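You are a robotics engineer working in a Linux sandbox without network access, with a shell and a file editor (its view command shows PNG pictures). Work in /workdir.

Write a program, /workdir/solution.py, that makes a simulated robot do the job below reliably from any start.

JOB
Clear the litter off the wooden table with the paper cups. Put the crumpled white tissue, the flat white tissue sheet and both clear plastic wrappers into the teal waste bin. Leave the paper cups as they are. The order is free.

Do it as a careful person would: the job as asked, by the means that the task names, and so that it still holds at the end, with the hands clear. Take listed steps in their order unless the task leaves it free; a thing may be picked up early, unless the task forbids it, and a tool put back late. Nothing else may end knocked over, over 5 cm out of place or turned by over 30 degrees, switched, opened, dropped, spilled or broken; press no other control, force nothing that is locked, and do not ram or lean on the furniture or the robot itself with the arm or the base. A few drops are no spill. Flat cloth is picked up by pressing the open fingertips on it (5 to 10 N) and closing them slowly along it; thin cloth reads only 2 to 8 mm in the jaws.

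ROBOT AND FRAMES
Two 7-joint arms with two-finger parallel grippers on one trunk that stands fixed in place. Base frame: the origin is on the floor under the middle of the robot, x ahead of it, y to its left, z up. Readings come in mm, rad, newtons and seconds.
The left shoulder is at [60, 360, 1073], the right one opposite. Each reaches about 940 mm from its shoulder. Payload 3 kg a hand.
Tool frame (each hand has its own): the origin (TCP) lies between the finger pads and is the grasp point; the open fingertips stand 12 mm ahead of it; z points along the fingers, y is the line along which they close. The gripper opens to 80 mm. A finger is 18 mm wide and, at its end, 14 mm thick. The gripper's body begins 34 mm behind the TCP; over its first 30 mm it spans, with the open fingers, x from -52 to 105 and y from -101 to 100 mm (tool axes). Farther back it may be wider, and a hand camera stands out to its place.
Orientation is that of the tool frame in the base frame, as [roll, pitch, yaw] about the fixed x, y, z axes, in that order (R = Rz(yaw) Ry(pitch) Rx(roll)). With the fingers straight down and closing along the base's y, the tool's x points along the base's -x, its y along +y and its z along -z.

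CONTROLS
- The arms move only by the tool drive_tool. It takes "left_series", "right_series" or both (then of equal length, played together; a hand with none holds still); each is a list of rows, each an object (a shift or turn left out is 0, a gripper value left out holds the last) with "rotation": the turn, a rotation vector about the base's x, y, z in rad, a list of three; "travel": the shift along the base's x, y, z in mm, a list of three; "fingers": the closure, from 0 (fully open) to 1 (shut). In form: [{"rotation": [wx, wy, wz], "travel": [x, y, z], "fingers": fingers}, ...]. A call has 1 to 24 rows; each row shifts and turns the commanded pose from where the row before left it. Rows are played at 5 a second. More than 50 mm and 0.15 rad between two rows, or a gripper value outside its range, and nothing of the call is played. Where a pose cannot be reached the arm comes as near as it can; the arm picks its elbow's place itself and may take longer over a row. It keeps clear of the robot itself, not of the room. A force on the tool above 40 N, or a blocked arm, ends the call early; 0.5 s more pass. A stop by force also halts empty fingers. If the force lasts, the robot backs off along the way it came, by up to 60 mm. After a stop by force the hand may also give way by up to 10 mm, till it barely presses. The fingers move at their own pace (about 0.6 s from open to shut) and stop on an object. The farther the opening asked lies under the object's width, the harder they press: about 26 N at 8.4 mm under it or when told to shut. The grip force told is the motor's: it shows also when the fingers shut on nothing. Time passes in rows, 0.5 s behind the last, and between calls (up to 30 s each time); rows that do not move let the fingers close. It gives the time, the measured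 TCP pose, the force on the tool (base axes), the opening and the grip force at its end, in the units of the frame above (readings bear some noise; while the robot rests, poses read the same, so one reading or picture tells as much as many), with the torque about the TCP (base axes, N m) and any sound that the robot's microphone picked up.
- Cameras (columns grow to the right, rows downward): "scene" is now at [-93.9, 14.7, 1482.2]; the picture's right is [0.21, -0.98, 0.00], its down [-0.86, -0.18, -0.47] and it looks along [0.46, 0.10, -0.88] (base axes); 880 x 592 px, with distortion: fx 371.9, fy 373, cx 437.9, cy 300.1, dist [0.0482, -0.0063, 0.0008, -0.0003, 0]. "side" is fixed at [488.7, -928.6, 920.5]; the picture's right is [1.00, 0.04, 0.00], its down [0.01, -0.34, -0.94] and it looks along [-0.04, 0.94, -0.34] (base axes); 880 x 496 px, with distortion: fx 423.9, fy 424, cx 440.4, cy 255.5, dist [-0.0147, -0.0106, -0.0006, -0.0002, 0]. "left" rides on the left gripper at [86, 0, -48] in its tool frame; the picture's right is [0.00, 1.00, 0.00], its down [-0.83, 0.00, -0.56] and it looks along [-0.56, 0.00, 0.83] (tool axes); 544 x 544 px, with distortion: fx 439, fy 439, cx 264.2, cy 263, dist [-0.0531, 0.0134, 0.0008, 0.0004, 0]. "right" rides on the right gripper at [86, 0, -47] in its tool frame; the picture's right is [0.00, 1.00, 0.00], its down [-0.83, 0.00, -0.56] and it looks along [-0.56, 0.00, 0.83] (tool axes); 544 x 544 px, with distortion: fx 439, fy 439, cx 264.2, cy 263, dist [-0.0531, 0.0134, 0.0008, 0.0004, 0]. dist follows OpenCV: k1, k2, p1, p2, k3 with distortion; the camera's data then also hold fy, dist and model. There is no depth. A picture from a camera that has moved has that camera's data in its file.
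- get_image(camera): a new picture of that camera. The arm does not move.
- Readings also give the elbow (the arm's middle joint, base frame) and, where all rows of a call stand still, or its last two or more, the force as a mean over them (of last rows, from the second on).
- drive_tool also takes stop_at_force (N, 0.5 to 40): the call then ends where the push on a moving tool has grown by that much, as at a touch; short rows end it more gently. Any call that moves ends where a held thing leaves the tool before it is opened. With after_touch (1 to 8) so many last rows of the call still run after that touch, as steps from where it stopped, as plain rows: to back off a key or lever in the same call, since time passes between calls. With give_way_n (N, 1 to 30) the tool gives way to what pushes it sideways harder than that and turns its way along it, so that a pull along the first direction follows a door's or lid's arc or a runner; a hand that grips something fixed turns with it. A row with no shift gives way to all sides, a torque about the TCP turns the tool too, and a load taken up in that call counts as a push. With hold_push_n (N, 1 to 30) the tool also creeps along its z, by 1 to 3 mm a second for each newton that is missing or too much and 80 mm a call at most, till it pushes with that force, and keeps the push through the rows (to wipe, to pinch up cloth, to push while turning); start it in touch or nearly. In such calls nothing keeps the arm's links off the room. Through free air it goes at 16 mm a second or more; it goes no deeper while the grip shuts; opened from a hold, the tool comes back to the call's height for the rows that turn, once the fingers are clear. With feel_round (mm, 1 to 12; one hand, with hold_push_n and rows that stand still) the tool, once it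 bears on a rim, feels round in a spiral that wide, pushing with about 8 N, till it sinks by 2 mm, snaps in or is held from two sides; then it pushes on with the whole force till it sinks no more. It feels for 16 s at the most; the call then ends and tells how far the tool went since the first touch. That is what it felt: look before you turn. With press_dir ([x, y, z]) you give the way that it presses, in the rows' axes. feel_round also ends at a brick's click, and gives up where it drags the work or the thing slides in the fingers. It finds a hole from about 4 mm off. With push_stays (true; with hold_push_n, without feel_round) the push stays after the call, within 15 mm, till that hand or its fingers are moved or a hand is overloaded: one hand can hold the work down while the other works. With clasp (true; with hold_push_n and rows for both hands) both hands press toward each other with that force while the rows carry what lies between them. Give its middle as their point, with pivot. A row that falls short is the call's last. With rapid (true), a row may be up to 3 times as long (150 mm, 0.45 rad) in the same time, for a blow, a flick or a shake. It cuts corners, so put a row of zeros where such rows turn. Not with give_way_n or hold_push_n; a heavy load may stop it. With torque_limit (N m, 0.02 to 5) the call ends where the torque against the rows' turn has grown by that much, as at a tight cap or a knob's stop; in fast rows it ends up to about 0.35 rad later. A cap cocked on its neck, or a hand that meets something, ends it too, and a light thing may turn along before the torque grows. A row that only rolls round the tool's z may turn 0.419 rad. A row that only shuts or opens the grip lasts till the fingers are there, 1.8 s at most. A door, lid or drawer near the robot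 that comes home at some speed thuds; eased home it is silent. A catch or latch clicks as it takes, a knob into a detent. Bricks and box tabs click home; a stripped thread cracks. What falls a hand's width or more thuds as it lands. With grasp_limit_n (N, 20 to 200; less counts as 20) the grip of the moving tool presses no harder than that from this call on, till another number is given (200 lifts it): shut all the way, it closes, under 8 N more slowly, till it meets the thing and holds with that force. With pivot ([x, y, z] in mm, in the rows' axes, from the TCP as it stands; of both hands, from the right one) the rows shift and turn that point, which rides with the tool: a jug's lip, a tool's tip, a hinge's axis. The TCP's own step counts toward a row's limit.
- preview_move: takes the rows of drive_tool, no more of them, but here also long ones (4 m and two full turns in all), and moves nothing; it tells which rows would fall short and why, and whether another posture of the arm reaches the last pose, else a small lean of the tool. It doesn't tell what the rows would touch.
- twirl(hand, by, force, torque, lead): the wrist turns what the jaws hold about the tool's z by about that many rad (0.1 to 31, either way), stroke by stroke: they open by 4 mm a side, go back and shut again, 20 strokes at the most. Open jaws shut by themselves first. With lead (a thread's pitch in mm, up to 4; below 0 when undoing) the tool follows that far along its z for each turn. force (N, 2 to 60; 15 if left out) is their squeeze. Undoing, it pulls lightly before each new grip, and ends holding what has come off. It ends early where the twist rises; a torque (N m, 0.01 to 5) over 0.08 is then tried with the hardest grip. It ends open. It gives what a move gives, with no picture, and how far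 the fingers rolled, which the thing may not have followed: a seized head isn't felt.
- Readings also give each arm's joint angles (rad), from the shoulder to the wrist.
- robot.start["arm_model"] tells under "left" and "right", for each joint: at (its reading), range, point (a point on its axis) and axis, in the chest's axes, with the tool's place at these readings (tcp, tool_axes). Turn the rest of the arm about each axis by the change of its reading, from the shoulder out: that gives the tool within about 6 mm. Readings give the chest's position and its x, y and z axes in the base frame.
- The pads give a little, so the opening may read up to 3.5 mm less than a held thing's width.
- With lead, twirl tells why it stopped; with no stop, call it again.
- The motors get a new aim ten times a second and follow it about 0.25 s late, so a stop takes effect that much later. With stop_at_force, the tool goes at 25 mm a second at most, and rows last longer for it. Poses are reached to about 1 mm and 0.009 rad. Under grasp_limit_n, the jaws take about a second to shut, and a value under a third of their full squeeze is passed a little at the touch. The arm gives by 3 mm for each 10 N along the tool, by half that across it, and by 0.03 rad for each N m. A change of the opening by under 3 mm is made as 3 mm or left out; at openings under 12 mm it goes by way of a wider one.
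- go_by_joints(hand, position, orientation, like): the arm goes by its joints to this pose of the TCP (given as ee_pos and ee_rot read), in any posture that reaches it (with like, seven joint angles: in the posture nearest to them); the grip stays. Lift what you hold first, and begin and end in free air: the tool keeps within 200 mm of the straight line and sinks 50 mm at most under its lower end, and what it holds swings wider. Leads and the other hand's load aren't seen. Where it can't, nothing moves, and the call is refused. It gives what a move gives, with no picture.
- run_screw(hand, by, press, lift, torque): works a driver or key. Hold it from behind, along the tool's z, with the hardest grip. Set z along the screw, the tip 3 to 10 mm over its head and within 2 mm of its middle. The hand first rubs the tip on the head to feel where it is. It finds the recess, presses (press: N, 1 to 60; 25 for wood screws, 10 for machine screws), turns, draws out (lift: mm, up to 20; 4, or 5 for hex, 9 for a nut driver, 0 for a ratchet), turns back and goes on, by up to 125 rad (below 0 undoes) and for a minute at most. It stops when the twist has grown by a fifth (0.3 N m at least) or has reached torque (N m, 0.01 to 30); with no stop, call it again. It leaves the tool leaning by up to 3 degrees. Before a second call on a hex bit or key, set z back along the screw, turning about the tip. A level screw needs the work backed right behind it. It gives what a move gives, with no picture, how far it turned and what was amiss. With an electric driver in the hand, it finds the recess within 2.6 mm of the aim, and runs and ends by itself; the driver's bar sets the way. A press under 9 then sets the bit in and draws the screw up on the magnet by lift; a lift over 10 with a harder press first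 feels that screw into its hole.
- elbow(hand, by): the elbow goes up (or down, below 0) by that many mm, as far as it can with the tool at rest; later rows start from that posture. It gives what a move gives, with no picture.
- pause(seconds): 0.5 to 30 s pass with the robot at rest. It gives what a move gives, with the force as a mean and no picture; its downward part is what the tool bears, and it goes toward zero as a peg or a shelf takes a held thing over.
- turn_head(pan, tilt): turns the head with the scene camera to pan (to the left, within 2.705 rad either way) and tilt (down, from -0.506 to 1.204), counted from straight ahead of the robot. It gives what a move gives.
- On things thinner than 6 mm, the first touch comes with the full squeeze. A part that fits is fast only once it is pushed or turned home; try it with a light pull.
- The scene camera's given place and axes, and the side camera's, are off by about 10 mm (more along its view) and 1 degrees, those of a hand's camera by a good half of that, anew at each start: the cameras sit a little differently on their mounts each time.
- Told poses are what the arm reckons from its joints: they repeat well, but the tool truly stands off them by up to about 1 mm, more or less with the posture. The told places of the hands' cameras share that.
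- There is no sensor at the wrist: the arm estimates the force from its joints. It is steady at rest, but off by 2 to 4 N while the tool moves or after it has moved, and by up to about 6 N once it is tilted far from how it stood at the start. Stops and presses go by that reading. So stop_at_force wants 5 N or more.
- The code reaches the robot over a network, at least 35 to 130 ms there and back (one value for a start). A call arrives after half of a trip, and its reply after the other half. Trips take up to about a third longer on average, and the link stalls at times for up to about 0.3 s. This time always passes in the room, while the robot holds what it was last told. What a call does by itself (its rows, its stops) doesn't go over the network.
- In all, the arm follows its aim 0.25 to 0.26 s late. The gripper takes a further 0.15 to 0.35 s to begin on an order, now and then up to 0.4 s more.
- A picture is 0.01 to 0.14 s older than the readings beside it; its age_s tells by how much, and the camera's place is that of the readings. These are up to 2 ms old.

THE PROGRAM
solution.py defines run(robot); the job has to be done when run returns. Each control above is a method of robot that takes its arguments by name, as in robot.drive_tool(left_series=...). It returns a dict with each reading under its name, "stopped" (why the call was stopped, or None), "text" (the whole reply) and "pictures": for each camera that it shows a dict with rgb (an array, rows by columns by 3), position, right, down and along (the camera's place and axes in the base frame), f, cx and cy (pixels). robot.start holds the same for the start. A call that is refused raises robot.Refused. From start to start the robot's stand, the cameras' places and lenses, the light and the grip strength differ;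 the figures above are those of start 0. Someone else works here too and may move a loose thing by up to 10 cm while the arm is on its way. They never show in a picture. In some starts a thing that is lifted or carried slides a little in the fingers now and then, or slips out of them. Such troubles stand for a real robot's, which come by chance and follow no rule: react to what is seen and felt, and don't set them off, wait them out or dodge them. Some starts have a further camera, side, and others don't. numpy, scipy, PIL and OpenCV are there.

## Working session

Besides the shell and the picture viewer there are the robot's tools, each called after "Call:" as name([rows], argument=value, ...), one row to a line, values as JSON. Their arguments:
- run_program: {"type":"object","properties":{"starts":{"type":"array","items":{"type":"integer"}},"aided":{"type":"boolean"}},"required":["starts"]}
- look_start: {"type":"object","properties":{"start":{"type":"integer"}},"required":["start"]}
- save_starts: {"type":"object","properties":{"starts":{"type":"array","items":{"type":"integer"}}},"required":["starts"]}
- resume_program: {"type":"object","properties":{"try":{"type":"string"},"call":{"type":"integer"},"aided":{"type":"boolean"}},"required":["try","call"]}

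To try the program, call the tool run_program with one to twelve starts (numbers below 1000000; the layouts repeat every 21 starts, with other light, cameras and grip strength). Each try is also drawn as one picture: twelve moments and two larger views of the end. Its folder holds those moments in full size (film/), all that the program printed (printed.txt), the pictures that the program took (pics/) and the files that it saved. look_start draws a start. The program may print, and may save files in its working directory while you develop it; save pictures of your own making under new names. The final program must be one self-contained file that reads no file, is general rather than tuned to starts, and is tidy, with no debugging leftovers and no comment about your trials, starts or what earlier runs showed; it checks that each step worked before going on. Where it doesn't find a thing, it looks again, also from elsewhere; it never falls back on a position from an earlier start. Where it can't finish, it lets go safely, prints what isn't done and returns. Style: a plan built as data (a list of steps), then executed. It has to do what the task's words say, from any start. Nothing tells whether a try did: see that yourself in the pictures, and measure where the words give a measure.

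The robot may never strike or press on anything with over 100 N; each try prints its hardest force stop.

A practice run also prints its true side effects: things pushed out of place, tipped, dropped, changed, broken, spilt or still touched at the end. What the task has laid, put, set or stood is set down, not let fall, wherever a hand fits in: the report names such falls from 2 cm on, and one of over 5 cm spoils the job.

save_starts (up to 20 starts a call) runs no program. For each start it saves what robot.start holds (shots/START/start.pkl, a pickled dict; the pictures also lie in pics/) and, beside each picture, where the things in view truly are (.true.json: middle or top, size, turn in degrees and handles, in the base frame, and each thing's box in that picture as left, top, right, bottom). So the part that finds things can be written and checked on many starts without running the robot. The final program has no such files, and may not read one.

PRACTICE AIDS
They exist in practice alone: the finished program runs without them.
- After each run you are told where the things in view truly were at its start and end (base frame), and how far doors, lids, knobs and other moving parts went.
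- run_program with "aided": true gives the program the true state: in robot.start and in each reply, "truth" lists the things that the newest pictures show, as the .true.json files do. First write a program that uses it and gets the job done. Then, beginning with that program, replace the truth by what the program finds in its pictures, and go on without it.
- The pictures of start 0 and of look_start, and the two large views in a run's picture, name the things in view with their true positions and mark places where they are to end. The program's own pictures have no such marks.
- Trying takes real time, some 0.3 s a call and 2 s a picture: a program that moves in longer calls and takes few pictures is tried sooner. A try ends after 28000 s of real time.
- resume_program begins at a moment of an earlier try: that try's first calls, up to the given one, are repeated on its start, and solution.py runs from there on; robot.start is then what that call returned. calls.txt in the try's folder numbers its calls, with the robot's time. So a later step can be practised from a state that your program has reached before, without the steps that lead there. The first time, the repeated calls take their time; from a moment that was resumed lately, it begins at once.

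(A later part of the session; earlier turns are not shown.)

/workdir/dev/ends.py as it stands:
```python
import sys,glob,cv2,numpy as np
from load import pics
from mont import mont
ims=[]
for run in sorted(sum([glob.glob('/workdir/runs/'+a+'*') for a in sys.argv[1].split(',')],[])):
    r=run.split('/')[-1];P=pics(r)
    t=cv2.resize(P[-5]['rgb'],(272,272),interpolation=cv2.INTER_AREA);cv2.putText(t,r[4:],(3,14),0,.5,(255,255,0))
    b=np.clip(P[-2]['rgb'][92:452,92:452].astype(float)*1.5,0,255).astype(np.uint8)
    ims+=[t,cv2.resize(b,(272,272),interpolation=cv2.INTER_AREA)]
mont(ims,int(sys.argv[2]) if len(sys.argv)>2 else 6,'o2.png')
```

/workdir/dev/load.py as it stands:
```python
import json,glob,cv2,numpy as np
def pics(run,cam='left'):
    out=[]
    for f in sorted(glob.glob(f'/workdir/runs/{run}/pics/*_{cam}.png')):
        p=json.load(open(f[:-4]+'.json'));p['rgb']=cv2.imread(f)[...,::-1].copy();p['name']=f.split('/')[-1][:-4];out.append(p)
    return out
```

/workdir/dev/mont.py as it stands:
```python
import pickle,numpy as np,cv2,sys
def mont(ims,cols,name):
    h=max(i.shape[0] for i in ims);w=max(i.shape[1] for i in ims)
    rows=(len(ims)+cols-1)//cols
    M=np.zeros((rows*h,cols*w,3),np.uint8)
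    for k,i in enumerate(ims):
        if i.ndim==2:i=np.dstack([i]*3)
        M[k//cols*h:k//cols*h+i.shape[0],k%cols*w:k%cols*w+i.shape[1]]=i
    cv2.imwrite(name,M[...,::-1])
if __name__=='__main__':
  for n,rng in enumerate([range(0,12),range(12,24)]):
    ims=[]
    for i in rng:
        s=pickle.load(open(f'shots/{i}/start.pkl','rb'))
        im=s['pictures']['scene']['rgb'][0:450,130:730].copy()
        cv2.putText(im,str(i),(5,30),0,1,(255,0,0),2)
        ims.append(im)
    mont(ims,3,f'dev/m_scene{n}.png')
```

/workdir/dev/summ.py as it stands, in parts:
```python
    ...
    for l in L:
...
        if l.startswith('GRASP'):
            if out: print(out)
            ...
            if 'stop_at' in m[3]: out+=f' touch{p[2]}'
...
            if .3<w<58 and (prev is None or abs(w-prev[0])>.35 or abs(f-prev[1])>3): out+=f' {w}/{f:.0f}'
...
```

```bash
cd /workdir/dev; python - <<'E'
s=open('summ.py').read()
s=s.replace("        if l.startswith('GRASP'):","        if l.startswith('FAULT') and out and 'None' not in l: out+=' <<'+l.split()[-1]+'>>'\n        if l.startswith('GRASP'):")
s=s.replace("m[9][:75]","m[9][m[9].find('):')+3:][:26]")
open('summ.py','w').write(s)
E
python summ.py 012 | cut -c1-190; python ends.py 012
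```

```text
== 012_start55 CAL [-0.9  6.4  7.5] [ 0.33  0.79 -0.34] 709.7  [ 345, -169], .319, .136 maps 10 tz ['710.7']
  w [541. 213.] -0.52 64 <<lift>> T0.45 touch721.8 12.0/0 1.7/28
  w [522. 216.] -0.79 64 <<bin>> T0.46 touch721.8 12.0/0 1.7/28 rel[348, -171, 419]
  t [519.  57.] -2.36 80.0 <<bin>> T1.2 touch721.7 22.6/11 20.9/7 STOP<the held thing left the to>z861 21.9/5 RIM-NONE rel[349, -170, 419]
  t [648. 147.] -1.05 60 <<bin>> T1.22 touch722.9 12.0/0 2.1/27 RIM-NONE rel[349, -171, 419]
  w [700. 191.] -1.05 64 <<lift>> T0.44 touch722.0 11.6/0 1.9/2
  w [716. 177.] -1.05 64 <<bin>> T0.39 touch722.2 11.0/0 1.7/28 rel[348, -171, 419]
== 012_start56 CAL [ -0.3  -4.3 -10.4] [ 0.58 -0.39 -0.13] 70  [ 343, -173 ], .317, .137 maps 9 tz ['708.7']
  w [538. 213.] -0.52 64 <<move>> touch722.4 12.1/0 1.8/27 rel[537, 157, 739] F-0.04
  w [508. 169.] -0.79 64 T0.51 touch722.6 11.7/0 1.8/27 rel[344, -175, 438]
  w [685. 225.] -1.31 64 <<move>> touch722.4 11.9/0 1.8/1 rel[643, 197, 739] F0.04
  w [631. 213.] -1.31 64 T0.52 touch722.3 11.9/0 2.0/1 rel[344, -176, 418]
  t [535.  37.] -0.79 80.0 <<move>> touch722.3 22.4/9 rel[536, 124, 738] F-0.03
  t [511. 124.] -2.36 80.0 T1.16 touch722.4 22.9/9 RIM-NONE rel[343, -175, 417]
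  t [648. 146.] -1.05 60 <<bin>> T1.16 touch723.4 12.5/0 2.0/27 RIM-NONE rel[345, -173, 418]
== 012_start57 CAL [-5.3  6.4 -0.3] [-0.32 -0.32 -0.48] 708.4  [ 345, -171], .320, .136 maps 8 tz ['709.4']
  w [542. 215.] -0.52 64 <<move>> touch722.6 11.0/0 1.5/37 rel[503, 141, 739] F-0.03
  w [465. 156.] -1.05 64 T0.37 touch727.3 11.8/0 1.5/37 rel[349, -174, 420]
  w [685. 226.] -1.31 64 <<bin>> T0.57 touch722.5 11.0/0 1.5/37 rel[348, -174, 421]
  t [525.  84.] -1.57 80.0 <<move>> touch722.3 STOP<the held thing left the to>z725 15.2/19 21.3/10 rel[607, 48, 740] F0.16
  t [619.  16.] -0.79 80.0 T1.13 touch722.5 STOP<the held thing left the to>z726 32.7/5 STOP<the held thing left the to>z726 9.5/8 13.7/2 2.7/37 10.3/4 RIM-NONE rel[349, -175, 420]
  t [647. 146.] -1.05 60 <<bin>> T1.14 touch723.6 12.5/0 1.9/37 RIM-NONE rel[349, -174, 421]
== 012_start58 CAL [-1.  -2.  -3.4] [-0.49 -0.65  0.25] 711.6  [ 342, -174], .326, .136 maps 13 tz ['711.6']
  w [539. 212.] -0.52 64 <<carry>> T0.56 touch722.8 11.0/0 1.6/26 rel[525, 184, 862]
  w [516. 173.] -1.05 64 <<move>> touch722.8 12.0/0 1.6/26 rel[585, 105, 742] F-0.06
  w [555. 134.] 0.0 64 T0.54 touch722.8 12.6/0 1.6/26 rel[345, -172, 427]
  t [520.  50.] -0.79 80.0 <<lift>> T1.26 touch722.7 21.0/5 20.6/5 6.2/12 RIM-NONE rel[344, -173, 426]
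  t [649. 144.] -1.05 60 <<lift>> T1.28 touch723.9 13.2/0 2.0/25
  t [664. 152.] -1.05 60 <<bin>> T1.27 touch723.9 11.6/0 2.2/26 RIM-NONE rel[344, -174, 426]
  w [668. 188.] -1.31 64 <<move>> touch722.8 12.0/0 1.6/26 rel[607, 178, 742] F0.02
  w [593. 197.] -1.05 64 T0.45 touch722.8 11.6/0 2.0/2 rel[344, -174, 426]
== 012_start59 CAL [-4.3  3.2 10. ] [-0.12  0.09  0.4 ] 709.2  [ 344, -170], .325, .135 maps 11 tz ['709.2']
  w [540. 216.] -0.52 64 <<carry>> T0.45 touch722.7 11.9/0 1.5/39
  w [486. 180.] -0.52 64 <<move>> touch722.5 12.1/0 1.5/39 rel[574, 172, 740] F-0.02
  w [687. 222.] -1.31 64 T0.6 touch722.5 12.6/0 1.5/39 rel[346, -170, 425]
  t [518.  57.] -2.36 80.0 <<move>> touch722.6 21.9/12 20.7/7 21.4/5 rel[544, 144, 739] F-0.
  t [620. 151.] -1.57 60 T1.08 touch737.3
  t [608. 154.] -1.57 60 T1.08 touch739.6
  t [610. 149.] -2.09 60 T1.08 touch730.9 12.6/1 1.7/39 RIM-NONE rel[344, -170, 425]
  t [525. 149.] -1.05 80.0 <<move>> touch722.4 STOP<the held thing left the to>z726 18.7/6 rel[579, 214, 739] F-0.04
  t [563. 219.] 0.52 80.0 T0.97 touch722.4 22.6/11 22.1/9 21.2/5 rel[345, -169, 425]
== 012_start63 CAL [ 4.  -0.5  6.2] [-0.04 -0.51 -1.11] 710.8  [ 392 , -173], .330, .134 maps 9 tz ['710.8']
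  w [588. 212.] -0.52 64 <<move>> touch722.1 11.0/0 1.9/6 rel[540, 172, 740] F-0.04
  w [551. 140.] -0.79 64 T0.43 touch722.4 11.9/0 1.7/31 rel[391, -178, 451]
  w [730. 230.] -1.31 64 <<bin>> T0.53 touch722.0 13.3/0 1.6/31 rel[394, -177, 450]
  t [566.  53.] -2.36 80.0 <<lift>> T1.04 touch722.0 22.1/10
  t [546.  59.] -1.31 80.0 <<bin>> T1.04 touch721.8 21.8/12 rel[392, -176, 450]
  t [696. 145.] -1.05 60 <<bin>> T1.06 touch723.1 11.3/0 2.3/5 RIM-NONE rel[392, -180, 450]
```

View /workdir/dev/o2.png

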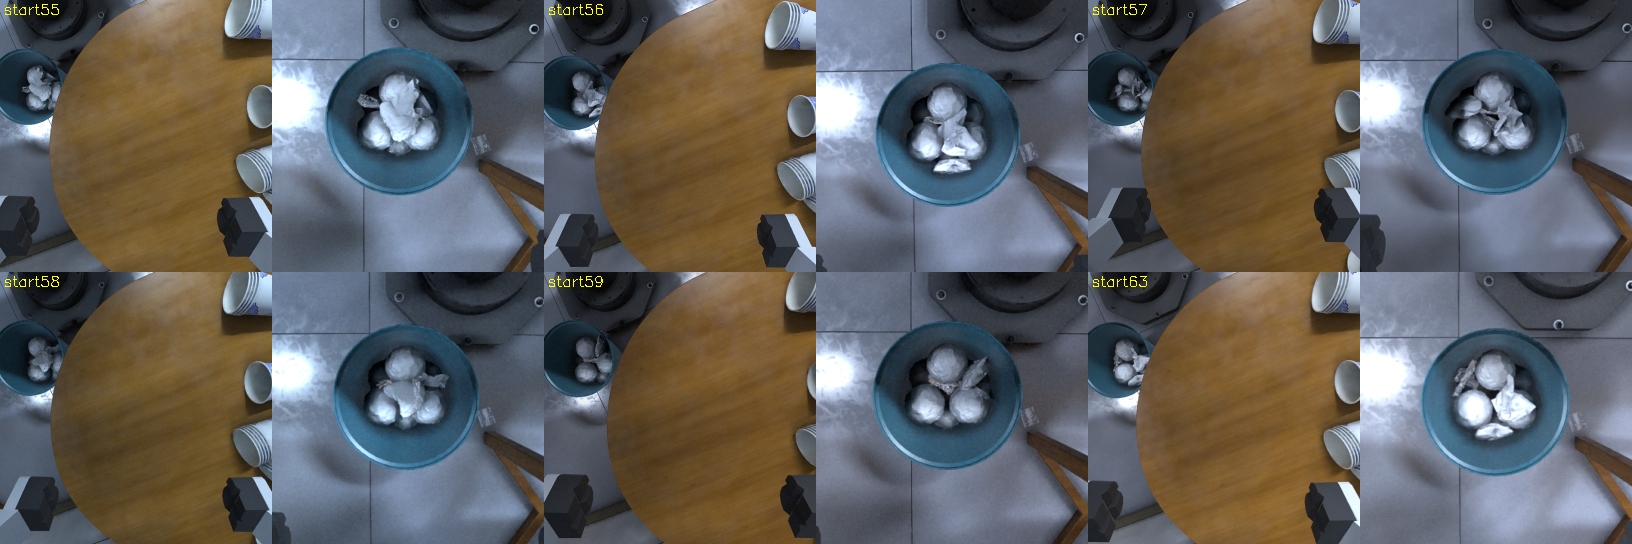

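```bash
cd /workdir/dev; wc -l src.py; cat src.py
```

```text
901 src.py
"""Clears the tissues and wrappers off the table with the paper cups and puts them into the teal bin.

The head camera shows roughly where the litter and the bin are. Before every pick the left hand's
camera maps the table from four sides; the left hand then takes one piece to the bin.
Lengths are in mm, angles in rad and forces in N. Places are in the robot's base frame.
"""
import itertools
from collections import Counter
from dataclasses import dataclass
from typing import Callable

import cv2
import numpy as np
from scipy import ndimage
from scipy.optimize import least_squares
from scipy.spatial.transform import Rotation

# The hand, in its tool frame.
FULL_OPENING = 80.0
FINGERTIP = 12.0
FINGER_WIDTH, FINGER_THICKNESS = 18.0, 14.0
HAND_OUTLINE = ((-32, 32, -101, 101), (-52, 105, -28, 28))  # body and camera: x from, to; y from, to
CAMERA_PLACE = np.array([86.0, 0.0, -48.0])
CAMERA_AXIS = np.array([-0.56, 0.0, 0.83])

# The robot.
REST = {"left": np.array([400.0, 420.0, 1080.0]), "right": np.array([330.0, -520.0, 1080.0])}
LEFT_SHOULDER = np.array([60.0, 360.0])
LOOKING_REACH = 780.0
GRASP_YAWS = np.radians(np.arange(-195, 76, 15))
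HEAD_POSES = ((0.1, 1.0), (0.6, 1.0), (-0.5, 1.0), (0.0, 0.7))  # pan, tilt
MAX_ROWS, ROW_TRAVEL, ROW_TURN = 24, 40.0, 0.13

# Ways to look at a place with the hand camera: yaw, lean, distance.
TABLE_LOOKS = ((0.7, 0.2, 480), (-0.4, 0.45, 420), (-1.6, 0.15, 490), (-2.8, 0.3, 430))
BIN_LOOKS = ((0.0, 0.5, 640), (-1.6, 0.4, 760))

# Usual heights of a table and of a waste bin. They only aim the first look; both are then measured.
USUAL_TABLE, USUAL_BIN = 730.0, 300.0

HOVER, CARRY, APPROACH = 100.0, 150.0, 220.0  # heights of the TCP over the table
CELL, MAP_REACH = 1.5, 360.0
FILM_LEVEL, WHITE_LEVEL = 0.24, 0.75  # on a scale from bare wood (0) to white paper (1)
FLAT_HEIGHT, LITTER_HEIGHT = 12.0, 48.0
WRAPPER, TISSUE = "wrapper", "tissue"


class Setback(Exception):
    """A step did not work out and may be tried again."""


class Unseen(Setback):
    """The pictures from one spot were of no use."""


class NotFound(Setback):
    """A thing was not seen from anywhere."""


# ---------------------------------------------------------------------------------------- pictures

class View:
    """A picture with its camera's place and lens; mount corrects the place by a shift and a turn."""

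    def __init__(self, picture, mount=np.zeros(6)):
        axes = np.array([picture["right"], picture["down"], picture["along"]], float)
        self.origin = np.array(picture["position"], float) + mount[:3] @ axes
        self.axes = Rotation.from_rotvec(mount[3:]).as_matrix().T @ axes
        self.focal = np.array([picture["f"], picture.get("fy", picture["f"])], float)
        self.middle = np.array([picture["cx"], picture["cy"]], float)
        self.distortion = np.array(picture.get("dist", np.zeros(5)), float)
        self.grey = cv2.cvtColor(picture["rgb"], cv2.COLOR_RGB2GRAY)
        self.red, self.green, self.blue = cv2.split(blurred(picture["rgb"], 1.2) + 3)

    def wood(self):
        return (self.blue < 0.6 * self.red) & (self.green < 0.92 * self.red)

    def teal(self):
        return (self.green > 1.3 * self.red + 2) & (self.blue > 1.3 * self.red) & (self.blue < 1.45 * self.green)

    def cup_print(self):
        return (self.blue > 1.38 * self.green) & (self.green < 1.3 * self.red) & (self.blue > 90)

    def paleness(self):
        """Low on bare wood, higher under clear film, highest on white things."""
        return self.blue / self.red

    def grain(self):
        return blurred(self.grey, 1.2) - blurred(self.grey, 5.0)

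    def rays(self, pixels):
        """Unit directions of pixels in the camera's axes."""
        ideal = ((np.asarray(pixels, float) - self.middle) / self.focal).reshape(-1, 1, 2)
        flat = cv2.undistortPoints(ideal, np.eye(3), self.distortion).reshape(-1, 2)
        rays = np.c_[flat, np.ones(len(flat))]
        return rays / np.linalg.norm(rays, axis=1, keepdims=True)

    def onto(self, pixels, height):
        """Where pixels lie on the level plane at this height."""
        rays = self.rays(pixels) @ self.axes
        return self.origin[:2] + rays[:, :2] * (height - self.origin[2]) / rays[:, 2:]

    def sample(self, layer, places, height):
        """A hand picture's layer at places on a level plane; NaN out of sight and behind the open fingers."""
        local = (np.concatenate([places, np.full(places.shape[:-1] + (1,), height)], -1) - self.origin) @ self.axes.T
        x, y = np.moveaxis(local[..., :2] / np.maximum(local[..., 2:], 1.0), -1, 0)
        k1, k2, p1, p2, k3 = self.distortion
        r2 = np.minimum(x * x + y * y, 1.5)
        gain = 1 + r2 * (k1 + r2 * (k2 + r2 * k3))
        column = (x * gain + 2 * p1 * x * y + p2 * (r2 + 2 * x * x)) * self.focal[0] + self.middle[0]
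        row = (y * gain + 2 * p2 * x * y + p1 * (r2 + 2 * y * y)) * self.focal[1] + self.middle[1]
        values = ndimage.map_coordinates(layer.astype(np.float32), [row, column], order=1, cval=np.nan)
        rows, columns = layer.shape
        values[(row > 0.68 * rows) & (abs(column - columns / 2) > 0.185 * columns)] = np.nan
        return values


def blurred(image, sigma):
    return cv2.GaussianBlur(image.astype(np.float32), (0, 0), sigma)


def distance_to(mask):
    """Each cell's distance to the mask, in cells."""
    return ndimage.distance_transform_edt(~mask) if mask.any() else np.full(mask.shape, 1e3)


def grown(mask, by):
    return distance_to(mask) <= by


def shrunk(mask, by):
    return ~grown(~mask, by)


def opened(mask, by):
    return grown(shrunk(mask, by), by)


def blobs(mask, least):
    """The connected parts of a mask that have at least so many cells, the largest first."""
    labels, _ = ndimage.label(mask)
    sizes = np.bincount(labels.ravel())
    return [labels == label for label in np.argsort(-sizes) if label and sizes[label] >= least]


def pixels_of(mask):
    return np.argwhere(mask)[:, ::-1]


def convex_hull(mask):
    corners = cv2.convexHull(pixels_of(mask).astype(np.int32))
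    return cv2.fillConvexPoly(np.zeros(mask.shape, np.uint8), corners, 1) > 0


def calibrate(pictures):
    """Finds how the hand camera truly sits on its mount, and the table's height, from matching features."""
    views = [View(picture) for picture in pictures]
    sift = cv2.SIFT_create(contrastThreshold=0.008)
    features = [sift.detectAndCompute(view.grey, None) for view in views]
    if min(len(points) for points, _ in features) < 10:
        raise Unseen("the hand camera's pictures show too little")
    rays = [view.rays([point.pt for point in points]) for view, (points, _) in zip(views, features)]
    matches = [(i, j, rays[i][best.queryIdx], rays[j][best.trainIdx])
               for i, j in itertools.combinations(range(len(views)), 2)
               for best, second in cv2.BFMatcher().knnMatch(features[i][1], features[j][1], k=2)
               if best.distance < 0.75 * second.distance]
    if len(matches) < 40:
        raise Unseen("the hand camera's pictures have too little in common")
    one, other, one_ray, other_ray = map(np.array, zip(*matches))
    origins, axes = np.array([view.origin for view in views]), np.array([view.axes for view in views])

    def crossings(mount):
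        """For each match: how far its two rays miss each other, at what range, and at what height."""
        turn = Rotation.from_rotvec(mount[3:])
        places = origins + mount[:3] @ axes
        a = np.einsum("nk,nkj->nj", turn.apply(one_ray), axes[one])
        b = np.einsum("nk,nkj->nj", turn.apply(other_ray), axes[other])
        normal, base = np.cross(a, b), places[other] - places[one]
        size = np.linalg.norm(normal, axis=1) + 1e-9
        reach = np.sum(np.cross(base, b) * normal, 1) / size ** 2
        return np.sum(base * normal, 1) / size, reach, places[one, 2] + a[:, 2] * reach

    def residuals(mount, tolerance):
        gap, reach, _ = crossings(mount)
        miss = gap[likely] / reach[likely] / tolerance
        return np.r_[np.sign(miss) * np.sqrt(np.log1p(miss ** 2)), mount / spread]

    mount, spread = np.zeros(6), np.array([6, 6, 6, 0.012, 0.012, 0.012])
    gap, reach, _ = crossings(mount)
    likely = (abs(gap) < 30) & (reach > 250) & (reach < 700)
    for tolerance in (0.011, 0.0045, 0.0015):
        mount = least_squares(residuals, mount, x_scale=spread, args=(tolerance,)).x
    gap, _, heights = crossings(mount)
    heights = heights[likely & (abs(gap) < 1)]
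    if len(heights) < 30:
        raise Unseen("the hand camera's pictures do not agree")
    return mount, float(np.percentile(heights, 15))


def sharpest_height(views, places, heights):
    """The height at which the views agree best on the grain at these places, and how well (up to 1)."""
    grains = [view.grain() for view in views]
    scores = []
    for height in heights:
        samples = [view.sample(grain, places, height) for view, grain in zip(views, grains)]
        agreement = []
        for a, b in itertools.combinations(samples, 2):
            both = np.isfinite(a + b)
            if both.sum() >= 30:
                a, b = np.tanh(a[both] / 3), np.tanh(b[both] / 3)
                agreement.append(a @ b / np.sqrt((a @ a) * (b @ b) + 1e-9))
        scores.append(np.mean(agreement) if agreement else 0.0)
    return float(heights[np.argmax(scores)]), max(scores)


# --------------------------------------------------------------------------------------- the table

def table_spots(view, height):
    """From a head picture of the table with the cups: the middle of its litter, if any shows, and the
    middles of its bare parts within reach, the largest first."""
    wood, cup_print = view.wood(), view.cup_print()
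    near_cups = grown(cup_print, 25)
    top = max(blobs(opened(wood, 4), 2000), key=lambda top: (top & near_cups).sum(), default=None)
    if top is None or not (top & near_cups).any():
        return None, []
    places = view.onto(pixels_of(top), height)
    places = places[np.linalg.norm(places - LEFT_SHOULDER, axis=1) < LOOKING_REACH]
    tiles, sizes = np.unique(places // 220, axis=0, return_counts=True)
    spots = [places[(places // 220 == tiles[i]).all(1)].mean(0) for i in np.argsort(-sizes) if sizes[i] > 300]

    top = ndimage.binary_propagation(top, mask=wood & grown(top, 25))
    cups, bright = grown(cup_print, 4), 0.75 * np.median(view.red[top])
    holes = [hole for hole in blobs(ndimage.binary_fill_holes(top) & ~top, 60)
             if not (hole & cups).any() and np.median(view.red[hole]) > bright]
    middles = np.array([view.onto(pixels_of(hole), height).mean(0) for hole in holes]).reshape(-1, 2)
    middles = middles[np.linalg.norm(middles - LEFT_SHOULDER, axis=1) < LOOKING_REACH + 100]
    if not len(middles):
        return None, spots
    places = view.onto(pixels_of(np.any(holes, 0)), height)
    return places[np.linalg.norm(places - middles[0], axis=1) < 250].mean(0), spots


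@dataclass(eq=False)
class Piece:
    """A piece of litter: its cells on the table map, its middle and its height over the table."""
    kind: str
    cells: np.ndarray
    middle: np.ndarray
    height: float

    @property
    def flat(self):
        return self.height < FLAT_HEIGHT


class TableMap:
    """The table top round a place, seen from above, with the litter on it and the room between the cups.

    A cell counts as covered only if no view sees bare wood there. That leaves out glare, which
    moves with the camera, and trims tall things to their outline at the height asked for.
    """

    def __init__(self, views, middle, height):
        self.views, self.height = views, height
        self.corner = middle - MAP_REACH
        steps = np.arange(0, 2 * MAP_REACH, CELL)
        self.places = self.corner + np.stack(np.meshgrid(steps, steps, indexing="ij"), -1)
        paleness, sightings = self.section(4)
        woody, white = paleness[(paleness < 0.65) & (sightings > 1)], paleness[(paleness > 0.9) & (sightings > 1)]
        if woody.size < 5000 or white.size < 500:
            raise Unseen("the hand camera does not see the table")
        self.wood_and_white = np.median(woody), min(np.percentile(white, 25), 1.12)
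        level = self.level(paleness)
        wood = (level < FILM_LEVEL) & (sightings > 1)
        expanses = blobs(opened(wood, 18 / CELL), 5000)
        if not expanses:
            raise Unseen("the hand camera does not see the table")
        self.bare = expanses[0]
        self.top = convex_hull(wood & grown(self.bare, 8 / CELL))
        self.unsure = sightings < 3
        prints = [view.sample(grown(view.cup_print(), 3), self.places, height + 40) > 0.5 for view in views]
        self.print = np.sum(prints, 0) >= 2
        self.pieces = self.find_litter(level)
        self.room = CELL * distance_to(self.find_obstacles(np.any(prints, 0)))

    def section(self, above):
        """The least paleness that any view sees through each cell so far above the table, and how many see it."""
        samples = [view.sample(view.paleness(), self.places, self.height + above) for view in self.views]
        return np.fmin.reduce(samples), np.isfinite(samples).sum(0)

    def level(self, paleness):
        wood, white = self.wood_and_white
        return (paleness - wood) / (white - wood)

    def at(self, layer, places):
        """A layer of the map at these places."""
        cells = np.moveaxis((places - self.corner) / CELL, -1, 0)
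        return ndimage.map_coordinates(layer, cells, order=1, mode="nearest")

    def find_litter(self, level):
        """Tissues are broad, white and low; wrappers are what else veils the wood, away from the cups."""
        inside = shrunk(self.top, 3 / CELL)
        pale = (level > WHITE_LEVEL) & inside
        broad = opened(pale, 8 / CELL)
        white, pieces = np.zeros_like(pale), []
        for cells in blobs(ndimage.binary_propagation(broad, mask=pale & grown(broad, 9 / CELL)), 750 / CELL ** 2):
            white |= cells
            if cells.sum() * CELL ** 2 > 25000 or (cells & self.print).any() or self.cut_off(cells):
                continue
            top, agreement = sharpest_height(self.views, self.places[cells], self.height + np.arange(-6, 90, 3))
            if agreement > 0.25 and top - self.height < LITTER_HEIGHT:
                pieces.append(self.tissue(cells, top - self.height))
        tissues = self.cells_of(pieces)
        near_cups = grown(white & ~tissues | self.print, 12 / CELL)
        film = opened((level > FILM_LEVEL) & inside & ~grown(white | tissues, 4 / CELL), 2 / CELL)
        for cells in blobs(film, 150 / CELL ** 2):
            distinct = np.percentile(level[cells], 75) > 1.5 * FILM_LEVEL
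            on_table = self.top[grown(cells, 9 / CELL)].mean() > 0.8
            if distinct and on_table and near_cups[cells].mean() < 0.3 and not self.cut_off(cells):
                pieces.append(Piece(WRAPPER, cells, self.places[cells].mean(0), 0.0))
< truncated lines 323-563 >
...:
        """Pictures of a place, one for each way to look that can be reached, if need be from nearer the shoulder."""
        inward = np.r_[LEFT_SHOULDER - target[:2], 0.0] / np.linalg.norm(LEFT_SHOULDER - target[:2])
        pictures = []
        for yaw, lean, distance in looks:
            ideal = target - pointing(yaw, lean).apply(CAMERA_PLACE + distance * CAMERA_AXIS)
            places = (ideal + shift * inward for shift in (0, 60, -60, 120, -120, 180))
            place = next((place for place in places if self.reaches(place, yaw, lean)), None)
            if place is not None:
                self.move(place, yaw, lean)
                pictures.append(self.picture())
        return pictures


# ----------------------------------------------------------------------------------------- the job

class Job:
    """The steps of the job and what has been found out on the way."""

    def __init__(self, robot):
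        self.robot = robot
        self.arm = Arm(robot, "left")
        self.mount = np.zeros(6)
        self.table_height = USUAL_TABLE
        self.touch_height = None    # of the TCP with the fingertips on the table, once that has been felt
        self.spots = []             # places from which to map the table, the likeliest first
        self.focus = None           # the middle of the litter as it was last seen
        self.rim = None
        self.grasp = None           # the grasp under way
        self.missed = []            # grasps that brought nothing to the bin
        self.binned = Counter()

    @property
    def carry_height(self):
        return self.table_height + CARRY

    def make_room(self):
        for arm in (Arm(self.robot, "right"), self.arm):
            arm.move(REST[arm.side], 0.0)
        self.arm.set_opening(FULL_OPENING)

    def head_views(self):
        """Views of the head camera with the arm out of its way, one head pose after the other."""
        for pan, tilt in HEAD_POSES:
            self.arm.move(REST["left"], 0.0)
            self.robot.turn_head(pan=pan, tilt=tilt)
            yield View(self.robot.get_image(camera="scene")["pictures"]["scene"])

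    def hand_views(self, pictures):
        return [View(picture, self.mount) for picture in pictures]

    def find_table(self):
        litter, spots = None, []
        for view in self.head_views():
            litter, seen = table_spots(view, self.table_height)
            if litter is not None:
                spots = [litter] + sorted(seen, key=lambda spot: np.linalg.norm(spot - litter))
                break
            spots = spots or seen
        if not spots:
            raise NotFound("no table with paper cups is to be seen")
        self.focus, self.spots = spots[0], spots[:6]

    def measure_table(self):
        """Calibrates the hand camera over the table and measures the table's height by its grain."""
        for spot in self.spots:
            try:
                pictures = self.table_pictures(spot)
                self.mount, height = calibrate(pictures)
                table = TableMap(self.hand_views(pictures), spot, height)
            except Unseen:
                continue
            wood = table.places[table.bare][::4]
            height, agreement = sharpest_height(table.views, wood, height + np.arange(-20, 12))
            if agreement > 0.1:
                self.table_height = height
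                return
        raise NotFound("the table's height cannot be measured")

    def table_pictures(self, spot):
        pictures = self.arm.look_at(np.r_[spot, self.table_height], TABLE_LOOKS)
        if len(pictures) < 3:
            raise Unseen("the hand cannot look there from enough sides")
        return pictures

    def map_table(self, spot):
        table = TableMap(self.hand_views(self.table_pictures(spot)), spot, self.table_height)
        if table.pieces:
            middles = np.array([piece.middle for piece in table.pieces])
            self.focus = (middles.min(0) + middles.max(0)) / 2
        return table

    def find_bin(self):
        for view in self.head_views():
            for teal in blobs(opened(view.teal(), 1), 200)[:2]:
                if self.measure_rim(view.onto(pixels_of(teal), USUAL_BIN).mean(0)):
                    return
        raise NotFound("no teal bin is to be seen")

    def measure_rim(self, near):
        """Measures the bin from two sides, and tells whether it could."""
        rim = fit_rim(self.hand_views(self.arm.look_at(np.r_[near, USUAL_BIN], BIN_LOOKS)))
        self.rim = rim or self.rim
        return rim is not None

    def sight_rim(self):
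        """Updates the bin's place from where the hand is, and tells whether it could."""
        rim = fit_rim([View(self.arm.picture(), self.mount)], self.rim)
        if rim:
            self.rim.middle = rim.middle
        return rim is not None

    def bin_pieces(self, kind, count):
        while self.binned[kind] < count:
            self.bin_piece(self.choose_grasp(kind))

    def choose_grasp(self, kind):
        """Maps the table from one spot after the other until a piece of this kind can be grasped.
        A crumpled piece goes before a flat one, a large one before a small one."""
        waiting, mapped, complaint = [self.focus, *self.spots], [], f"no further {kind} is to be seen on the table"
        while waiting:
            spot = waiting.pop(0)
            if any(np.linalg.norm(spot - other) < 60 for other in mapped):
                continue
            mapped.append(spot)
            try:
                table = self.map_table(spot)
            except Unseen:
                continue
            for piece in sorted(table.pieces, key=lambda piece: (piece.flat, -piece.cells.sum())):
                if piece.kind == kind:
                    grasp = self.fresh_grasp(table, piece)
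                    if grasp:
                        return grasp
                    waiting.insert(0, piece.middle)
                    complaint = f"the hand cannot get at a {kind}"
        raise NotFound(complaint)

    def fresh_grasp(self, table, piece):
        """The best grasp that the arm reaches and that has not failed already, or None."""
        too_far = []
        for grasp in ranked_grasps(table, piece):
            if not any(grasp.resembles(other) for other in self.missed + too_far):
                if self.arm.reaches(np.r_[grasp.place, self.table_height + FINGERTIP], grasp.yaw):
                    return grasp
                too_far.append(grasp)
            if len(too_far) > 12:
                break
        return None

    def bin_piece(self, grasp):
        for above in (APPROACH, HOVER):
            self.arm.move(np.r_[grasp.place, self.table_height + above], grasp.yaw)
        if not grasp.table.still_shows(View(self.arm.picture(), self.mount), grasp.piece):
            raise Setback("the piece no longer lies where it was seen")
        self.grasp = grasp
        self.missed.append(grasp)
        self.pick_up(grasp)
        try:
            self.carry_to_bin(grasp.table)
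        except Setback:
            if self.arm.holding or not self.over_bin():
                raise
        self.release()
        self.grasp, self.missed = None, []
        self.binned[grasp.piece.kind] += 1
        self.arm.move_to_height(self.carry_height)

    def pick_up(self, grasp):
        """Feels for the table, closes the fingers in the way that suits the piece, and lifts it."""
        arm = self.arm
        touch = self.touch_height or self.table_height + FINGERTIP
        arm.set_opening(grasp.grip.opening)
        arm.move(np.r_[grasp.place, touch + max(grasp.piece.height, 10) + 12], grasp.yaw, travel=20)
        if not arm.feel_down(touch - 10):
            raise Setback("the fingers did not meet the table")
        if arm.position[2] > touch + 9:
            raise Setback("a finger landed on something")
        self.touch_height = min(arm.position[2], self.touch_height or np.inf)
        self.close_fingers(grasp.grip)
        self.check_hold("the fingers closed on nothing")
        arm.move_to_height(self.carry_height, travel=15)
        self.check_hold("the piece slipped out when it was lifted")

    def close_fingers(self, grip):
        """A crumpled tissue is squeezed only until it resists. A flat one is pinched up under a light push;
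        film is swept together without one, so that it does not jam under the fingertips."""
        arm = self.arm
        if grip is ENCLOSE:
            arm.move_to_height(arm.position[2] + 3)
            for opening, rows in ((20, 4), (10, 2), (0, 1)):
                arm.set_opening(opening, rows)
                if arm.reading("grip_force") > 5:
                    break
        else:
            arm.set_opening(13, rows=11, **({"hold_push_n": 6} if grip is PINCH_UP else {}))
            arm.set_opening(0)

    def check_hold(self, complaint):
        if not self.arm.holding:
            raise Setback(complaint)

    def carry_to_bin(self, table):
        """Takes the piece over the bin and down toward it, making sure at both heights that the bin is below."""
        arm = self.arm
        arm.move(np.r_[self.rim.middle, self.carry_height], 0.0)
        self.check_hold("the piece slipped out on the way")
        if not self.sight_rim() and not self.measure_rim(self.rim.middle):
            self.rim = None
            self.find_bin()
        for _ in range(3):
            arm.move(np.r_[self.rim.middle, self.carry_height], 0.0)
            self.check_hold("the piece slipped out on the way")
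            arm.move_to_height(self.release_height(table))
            self.sight_rim()
            if self.over_bin(0.3):
                return
            arm.move_to_height(self.carry_height)
        raise Setback("the hand did not get over the bin")

    def over_bin(self, share=0.6):
        """Whether the hand is within this share of the rim's radius from the bin's middle."""
        return bool(self.rim) and np.linalg.norm(self.arm.position[:2] - self.rim.middle) < share * self.rim.radius

    def release_height(self, table):
        """As low over the bin as the arm gets; the hand stays above the table unless it fits beside it."""
        if np.linalg.norm(table.places[table.top] - self.rim.middle, axis=1).min() < 135:
            return self.carry_height
        heights = np.arange(self.rim.height + 60, self.carry_height, 20)
        return next((z for z in heights if self.arm.reaches(np.r_[self.rim.middle, z - 10], 0.0)), self.carry_height)

    def release(self):
        """Opens the fingers, then shuts them once to feel that nothing has stayed between them."""
        for _ in range(3):
            self.arm.set_opening(FULL_OPENING, rows=3)
            self.arm.set_opening(0)
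            stuck = self.arm.holding
            self.arm.set_opening(FULL_OPENING)
            if not stuck:
                return
            self.arm.drive([{"travel": [0.0, 0.0, rise]} for rise in (25.0, -25.0) * 3])
        raise Setback("the piece stays between the fingers")

    def clear_leftovers(self):
        """Looks the table over with both cameras and bins whatever still lies there."""
        for _ in range(4):
            litter, _ = table_spots(next(self.head_views()), self.table_height)
            spots = self.spots[:1] if litter is None else [litter, self.spots[0]]
            piece = next((piece for spot in spots for piece in self.map_table(spot).pieces), None)
            if piece is None:
                return
            self.bin_piece(self.choose_grasp(piece.kind))
        raise Setback("litter is still on the table")

    def check_bin(self):
        if not self.rim:
            self.find_bin()
        views = self.hand_views(self.arm.look_at(np.r_[self.rim.middle, USUAL_BIN], BIN_LOOKS))
        rim = fit_rim(views)
        if not rim or not all(rim_is_clean(view, rim) for view in views):
            raise Setback("the bin's rim is not clear")

    def let_go(self):
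        """Frees the hand and raises it. What it holds goes into the bin if that is below, else back on the table."""
        arm, grasp, self.grasp = self.arm, self.grasp, None
        if grasp and arm.holding and not self.over_bin():
            if arm.position[2] < self.table_height or np.linalg.norm(arm.position[:2] - grasp.place) > 20:
                arm.move_to_height(self.carry_height)
                arm.move(np.r_[grasp.place, self.carry_height], grasp.yaw)
            arm.move_to_height(self.table_height + FINGERTIP + 10, travel=15)
        if grasp:
            arm.set_opening(grasp.grip.opening)
        if arm.position[2] < self.carry_height - 10:
            arm.move_to_height(self.carry_height, travel=25)
        arm.set_opening(FULL_OPENING)

    def withdraw(self):
        self.let_go()
        self.arm.move(REST["left"], 0.0)


# ---------------------------------------------------------------------------------------- the plan

@dataclass(frozen=True)
class Step:
    """What to do, how often to try it, and whether the later steps depend on it."""
    task: str
    action: Callable
    arguments: tuple = ()
    tries: int = 3
    vital: bool = False


# The wrappers go first because film that lies on a tissue cannot be told from it.
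PLAN = [
    Step("move the arms out of the head camera's way", Job.make_room, vital=True),
    Step("find the table with the cups", Job.find_table, vital=True),
    Step("measure the table", Job.measure_table, vital=True),
    Step("find the bin", Job.find_bin, vital=True),
    Step("put both wrappers into the bin", Job.bin_pieces, (WRAPPER, 2), tries=8),
    Step("put the crumpled and the flat tissue into the bin", Job.bin_pieces, (TISSUE, 2), tries=8),
    Step("make sure that no litter is left on the table", Job.clear_leftovers),
    Step("make sure that nothing hangs on the bin's rim", Job.check_bin, tries=2),
]
LAST_STEP = Step("draw the hand back", Job.withdraw)


def execute(job, step):
    """Carries out a step, freeing the hand after every setback, and tells whether it worked."""
    for _ in range(step.tries):
        try:
            step.action(job, *step.arguments)
            print(f"Done: {step.task}.")
            return True
        except (Setback, job.robot.Refused) as trouble:
            print(f"Setback ({step.task}): {trouble}.")
            try:
                job.let_go()
            except (Setback, job.robot.Refused) as hindrance:
                print(f"Setback (let go): {hindrance}.")
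            if isinstance(trouble, NotFound):
                break
    return False


def run(robot):
    job = Job(robot)
    undone = []
    for index, step in enumerate(PLAN):
        if execute(job, step):
            continue
        if step.vital:
            undone = PLAN[index:]
            break
        undone.append(step)
    else:
        undone = [step for step in undone if not execute(job, step)]
    if not execute(job, LAST_STEP):
        undone.append(LAST_STEP)
    for step in undone:
        print(f"Not done: {step.task}.")
```

```bash
cd /workdir/dev; cat shim.py; cat faults.py; cat summ.py; cat ends.py; ls ../runs | tail -30
```

```text
# ---- development shim
import pickle as _pk, time as _t
_LOG=open('log.txt','w')
def _log(*a): print(*a,file=_LOG,flush=True)
_d=Arm.drive
def _drive(s,rows,**o):
    r=_d(s,rows,**o);_log(s.side[0],s.state['clock'],len(rows),o,s.position,round(s.yaw,2),'F',s.reading('wrist_force'),'w',s.reading('gripper_width'),s.reading('grip_force'),r,s.state.get('sound',''));return r
Arm.drive=_drive
_r=Arm.reaches
def _reaches(s,p,y,l=0.):
    t=s.robot.preview_move(**{s.side+'_series':s.rows_to(p,y,l,most=24)})['text'];ok='would fall short' not in t
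    _log('  preview',np.round(p),round(y,2),l,ok,t[:160].replace('\n',' '));return ok
Arm.reaches=_reaches
_n=[0]
_i=TableMap.__init__
def _init(s,*a):
    _i(s,*a);_log('MAP',np.round(a[1]),s.height,[(p.kind[0],p.middle.round().tolist(),int(p.height),int(p.cells.sum()*2.25)) for p in s.pieces])
TableMap.__init__=_init
_c=Job.choose_grasp
def _choose(s,k):
    g=_c(s,k);_log('GRASP',g.piece.kind,g.place.round(),round(g.yaw,2),g.grip.opening);_n[0]+=1
    T=g.table;lv=T.level(T.section(2)[0])
    _pk.dump(dict(level=lv.astype(np.float16),room=T.room==0,top=T.top,unsure=T.unsure,corner=T.corner,pieces=[(p.kind,p.flat,p.cells) for p in T.pieces],grasp=(g.place,g.yaw,g.grip.opening)),open(f'g{_n[0]:02d}.pkl','wb'));return g
Job.choose_grasp=_choose
_s=TableMap.still_shows
def _still(s,v,p):
    l=s.level(v.sample(v.paleness(),s.places[shrunk(p.cells,2)],s.height+p.height/2));r=_s(s,v,p)
    _log('STILL',r,np.isfinite(l).mean().round(2),np.nanpercentile(l,[2,15,50]).round(2));return r
TableMap.still_shows=_still
_f=fit_rim
def fit_rim(v,k=None):
    r=_f(v,k);_log('RIM',r);return r
_cal=calibrate
def calibrate(p):
    r=_cal(p);_log('CAL',r[0][:3].round(1),np.degrees(r[0][3:]).round(2),r[1]);return r
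_sh=sharpest_height
def sharpest_height(v,p,h):
    r=_sh(v,p,h);_log('  sharp',len(p),np.round(r,2));return r

_rng=[None];_cnt=Counter()
_bp=Job.bin_piece;_cb=Job.carry_to_bin
def _name(g): return g.piece.kind if g.piece.flat else 'wad'
def _bin_piece(s,g):
    if _rng[0] is None: _rng[0]=np.random.default_rng(int(abs(s.robot.start['left_ee_pos'][0])*10))
    r=_rng[0];key=(g.piece.kind,s.binned[g.piece.kind]);_cnt[key]+=1
    s.fault=r.choice(['move','lift','carry','bin']) if _cnt[key]==1 else None
    _log('FAULT',key,s.fault)
    if s.fault=='move':
        a=s.arm
        for above in (APPROACH,HOVER): a.move(np.r_[g.place,s.table_height+above],g.yaw)
        s.pick_up(g)
        for _ in range(200):
            t=r.uniform(0,6.3);q=g.place+r.uniform(50,100)*np.array([np.cos(t),np.sin(t)])
            if g.table.at(g.table.room,q[None])[0]>110 and g.table.at(CELL*distance_to(~g.table.top),q[None])[0]>55: break
        a.move(np.r_[q,s.carry_height],g.yaw)
        try: a.move_to_height(s.table_height+30,travel=15)
        except Setback as e: _log('inj',e)
        a.set_opening(80,rows=3);a.move_to_height(s.table_height+APPROACH)
    return _bp(s,g)
def _carry(s,table):
    a=s.arm;r=_rng[0]
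    if s.fault in('lift','carry'):
        if s.fault=='carry':
            p=a.position[:2];d=s.rim.middle-p;d/=np.linalg.norm(d);on=CELL*distance_to(~table.top)
            ok=[t for t in range(0,300,10) if table.at(on,(p+d*t)[None])[0]>45] or [0]
            a.move(np.r_[p+d*r.choice(ok),s.carry_height],a.yaw)
        a.set_opening(70);a.set_opening(0)
    if s.fault=='bin':
        t=r.uniform(0,6.3);s.rim.middle=s.rim.middle+100*np.array([np.cos(t),np.sin(t)])
    return _cb(s,table)
Job.bin_piece=_bin_piece;Job.carry_to_bin=_carry
import sys,glob,re
for run in sorted(glob.glob('/workdir/runs/'+sys.argv[1]+'*')):
    L=[l.rstrip() for l in open(run+'/log.txt')]
    print('==',run.split('/')[-1],*[l[:46] for l in L if l.startswith('CAL')],*[re.sub(r'[a-zA-Z_=()]+(64)?|(?<=\d)\.\d+','',l) for l in L if l.startswith('RIM')][:1],'maps',sum(l.startswith('MAP') for l in L),'tz',[l.split('] ')[1][:5] for l in L if l.startswith('MAP')][-1:])
    out=None;prev=None
    for l in L:
        if l.startswith('FAULT') and out and 'None' not in l: out+=' <<'+l.split()[-1]+'>>'
        if l.startswith('GRASP'):
            if out: print(out)
            out='  '+l[6:7]+l[l.index(' [')-0:];prev=None
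        elif out is None: continue
        elif l.startswith('STILL'): out+=' '+l[6]+l[l.index('['):].split()[1]
        elif l.startswith('RIM None'): out+=' RIM-NONE'
        elif l.startswith('l '):
            m=re.match(r'l (\S+) (\d+) (\{.*?\}) \[(.*?)\] (\S+) F \[(.*?)\] w (\S+) (\S+) (.*)',l);p=[float(x) for x in m[4].split()];w,f=float(m[7]),float(m[8])
            if 'stop_at' in m[3]: out+=f' touch{p[2]}'
            elif not m[9].startswith('None'): out+=' STOP<'+m[9][m[9].find('):')+3:][:26]+f'>z{p[2]:.0f}'
            if .3<w<58 and (prev is None or abs(w-prev[0])>.35 or abs(f-prev[1])>3): out+=f' {w}/{f:.0f}'
            if prev and prev[0]<58 and prev[0]>.3 and w>70: out+=f' rel{[round(x) for x in p]}'
            if m[9][4:].strip() and m[9].startswith('None'): out+=' SND:'+m[9][5:30]
            prev=(w,f)
    print(out)
import sys,glob,cv2,numpy as np
from load import pics
from mont import mont
ims=[]
for run in sorted(sum([glob.glob('/workdir/runs/'+a+'*') for a in sys.argv[1].split(',')],[])):
    r=run.split('/')[-1];P=pics(r)
    t=cv2.resize(P[-5]['rgb'],(272,272),interpolation=cv2.INTER_AREA);cv2.putText(t,r[4:],(3,14),0,.5,(255,255,0))
    b=np.clip(P[-2]['rgb'][92:452,92:452].astype(float)*1.5,0,255).astype(np.uint8)
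    ims+=[t,cv2.resize(b,(272,272),interpolation=cv2.INTER_AREA)]
mont(ims,int(sys.argv[2]) if len(sys.argv)>2 else 6,'o2.png')
007_start9
008_start11
008_start12
008_start13
008_start14
008_start15
008_start16
008_start22
008_start24
009_start40
009_start42
009_start43
010_start44
010_start45
010_start46
010_start47
010_start48
010_start49
011_start47
011_start50
011_start51
011_start52
011_start53
011_start54
012_start55
012_start56
012_start57
012_start58
012_start59
012_start63
```

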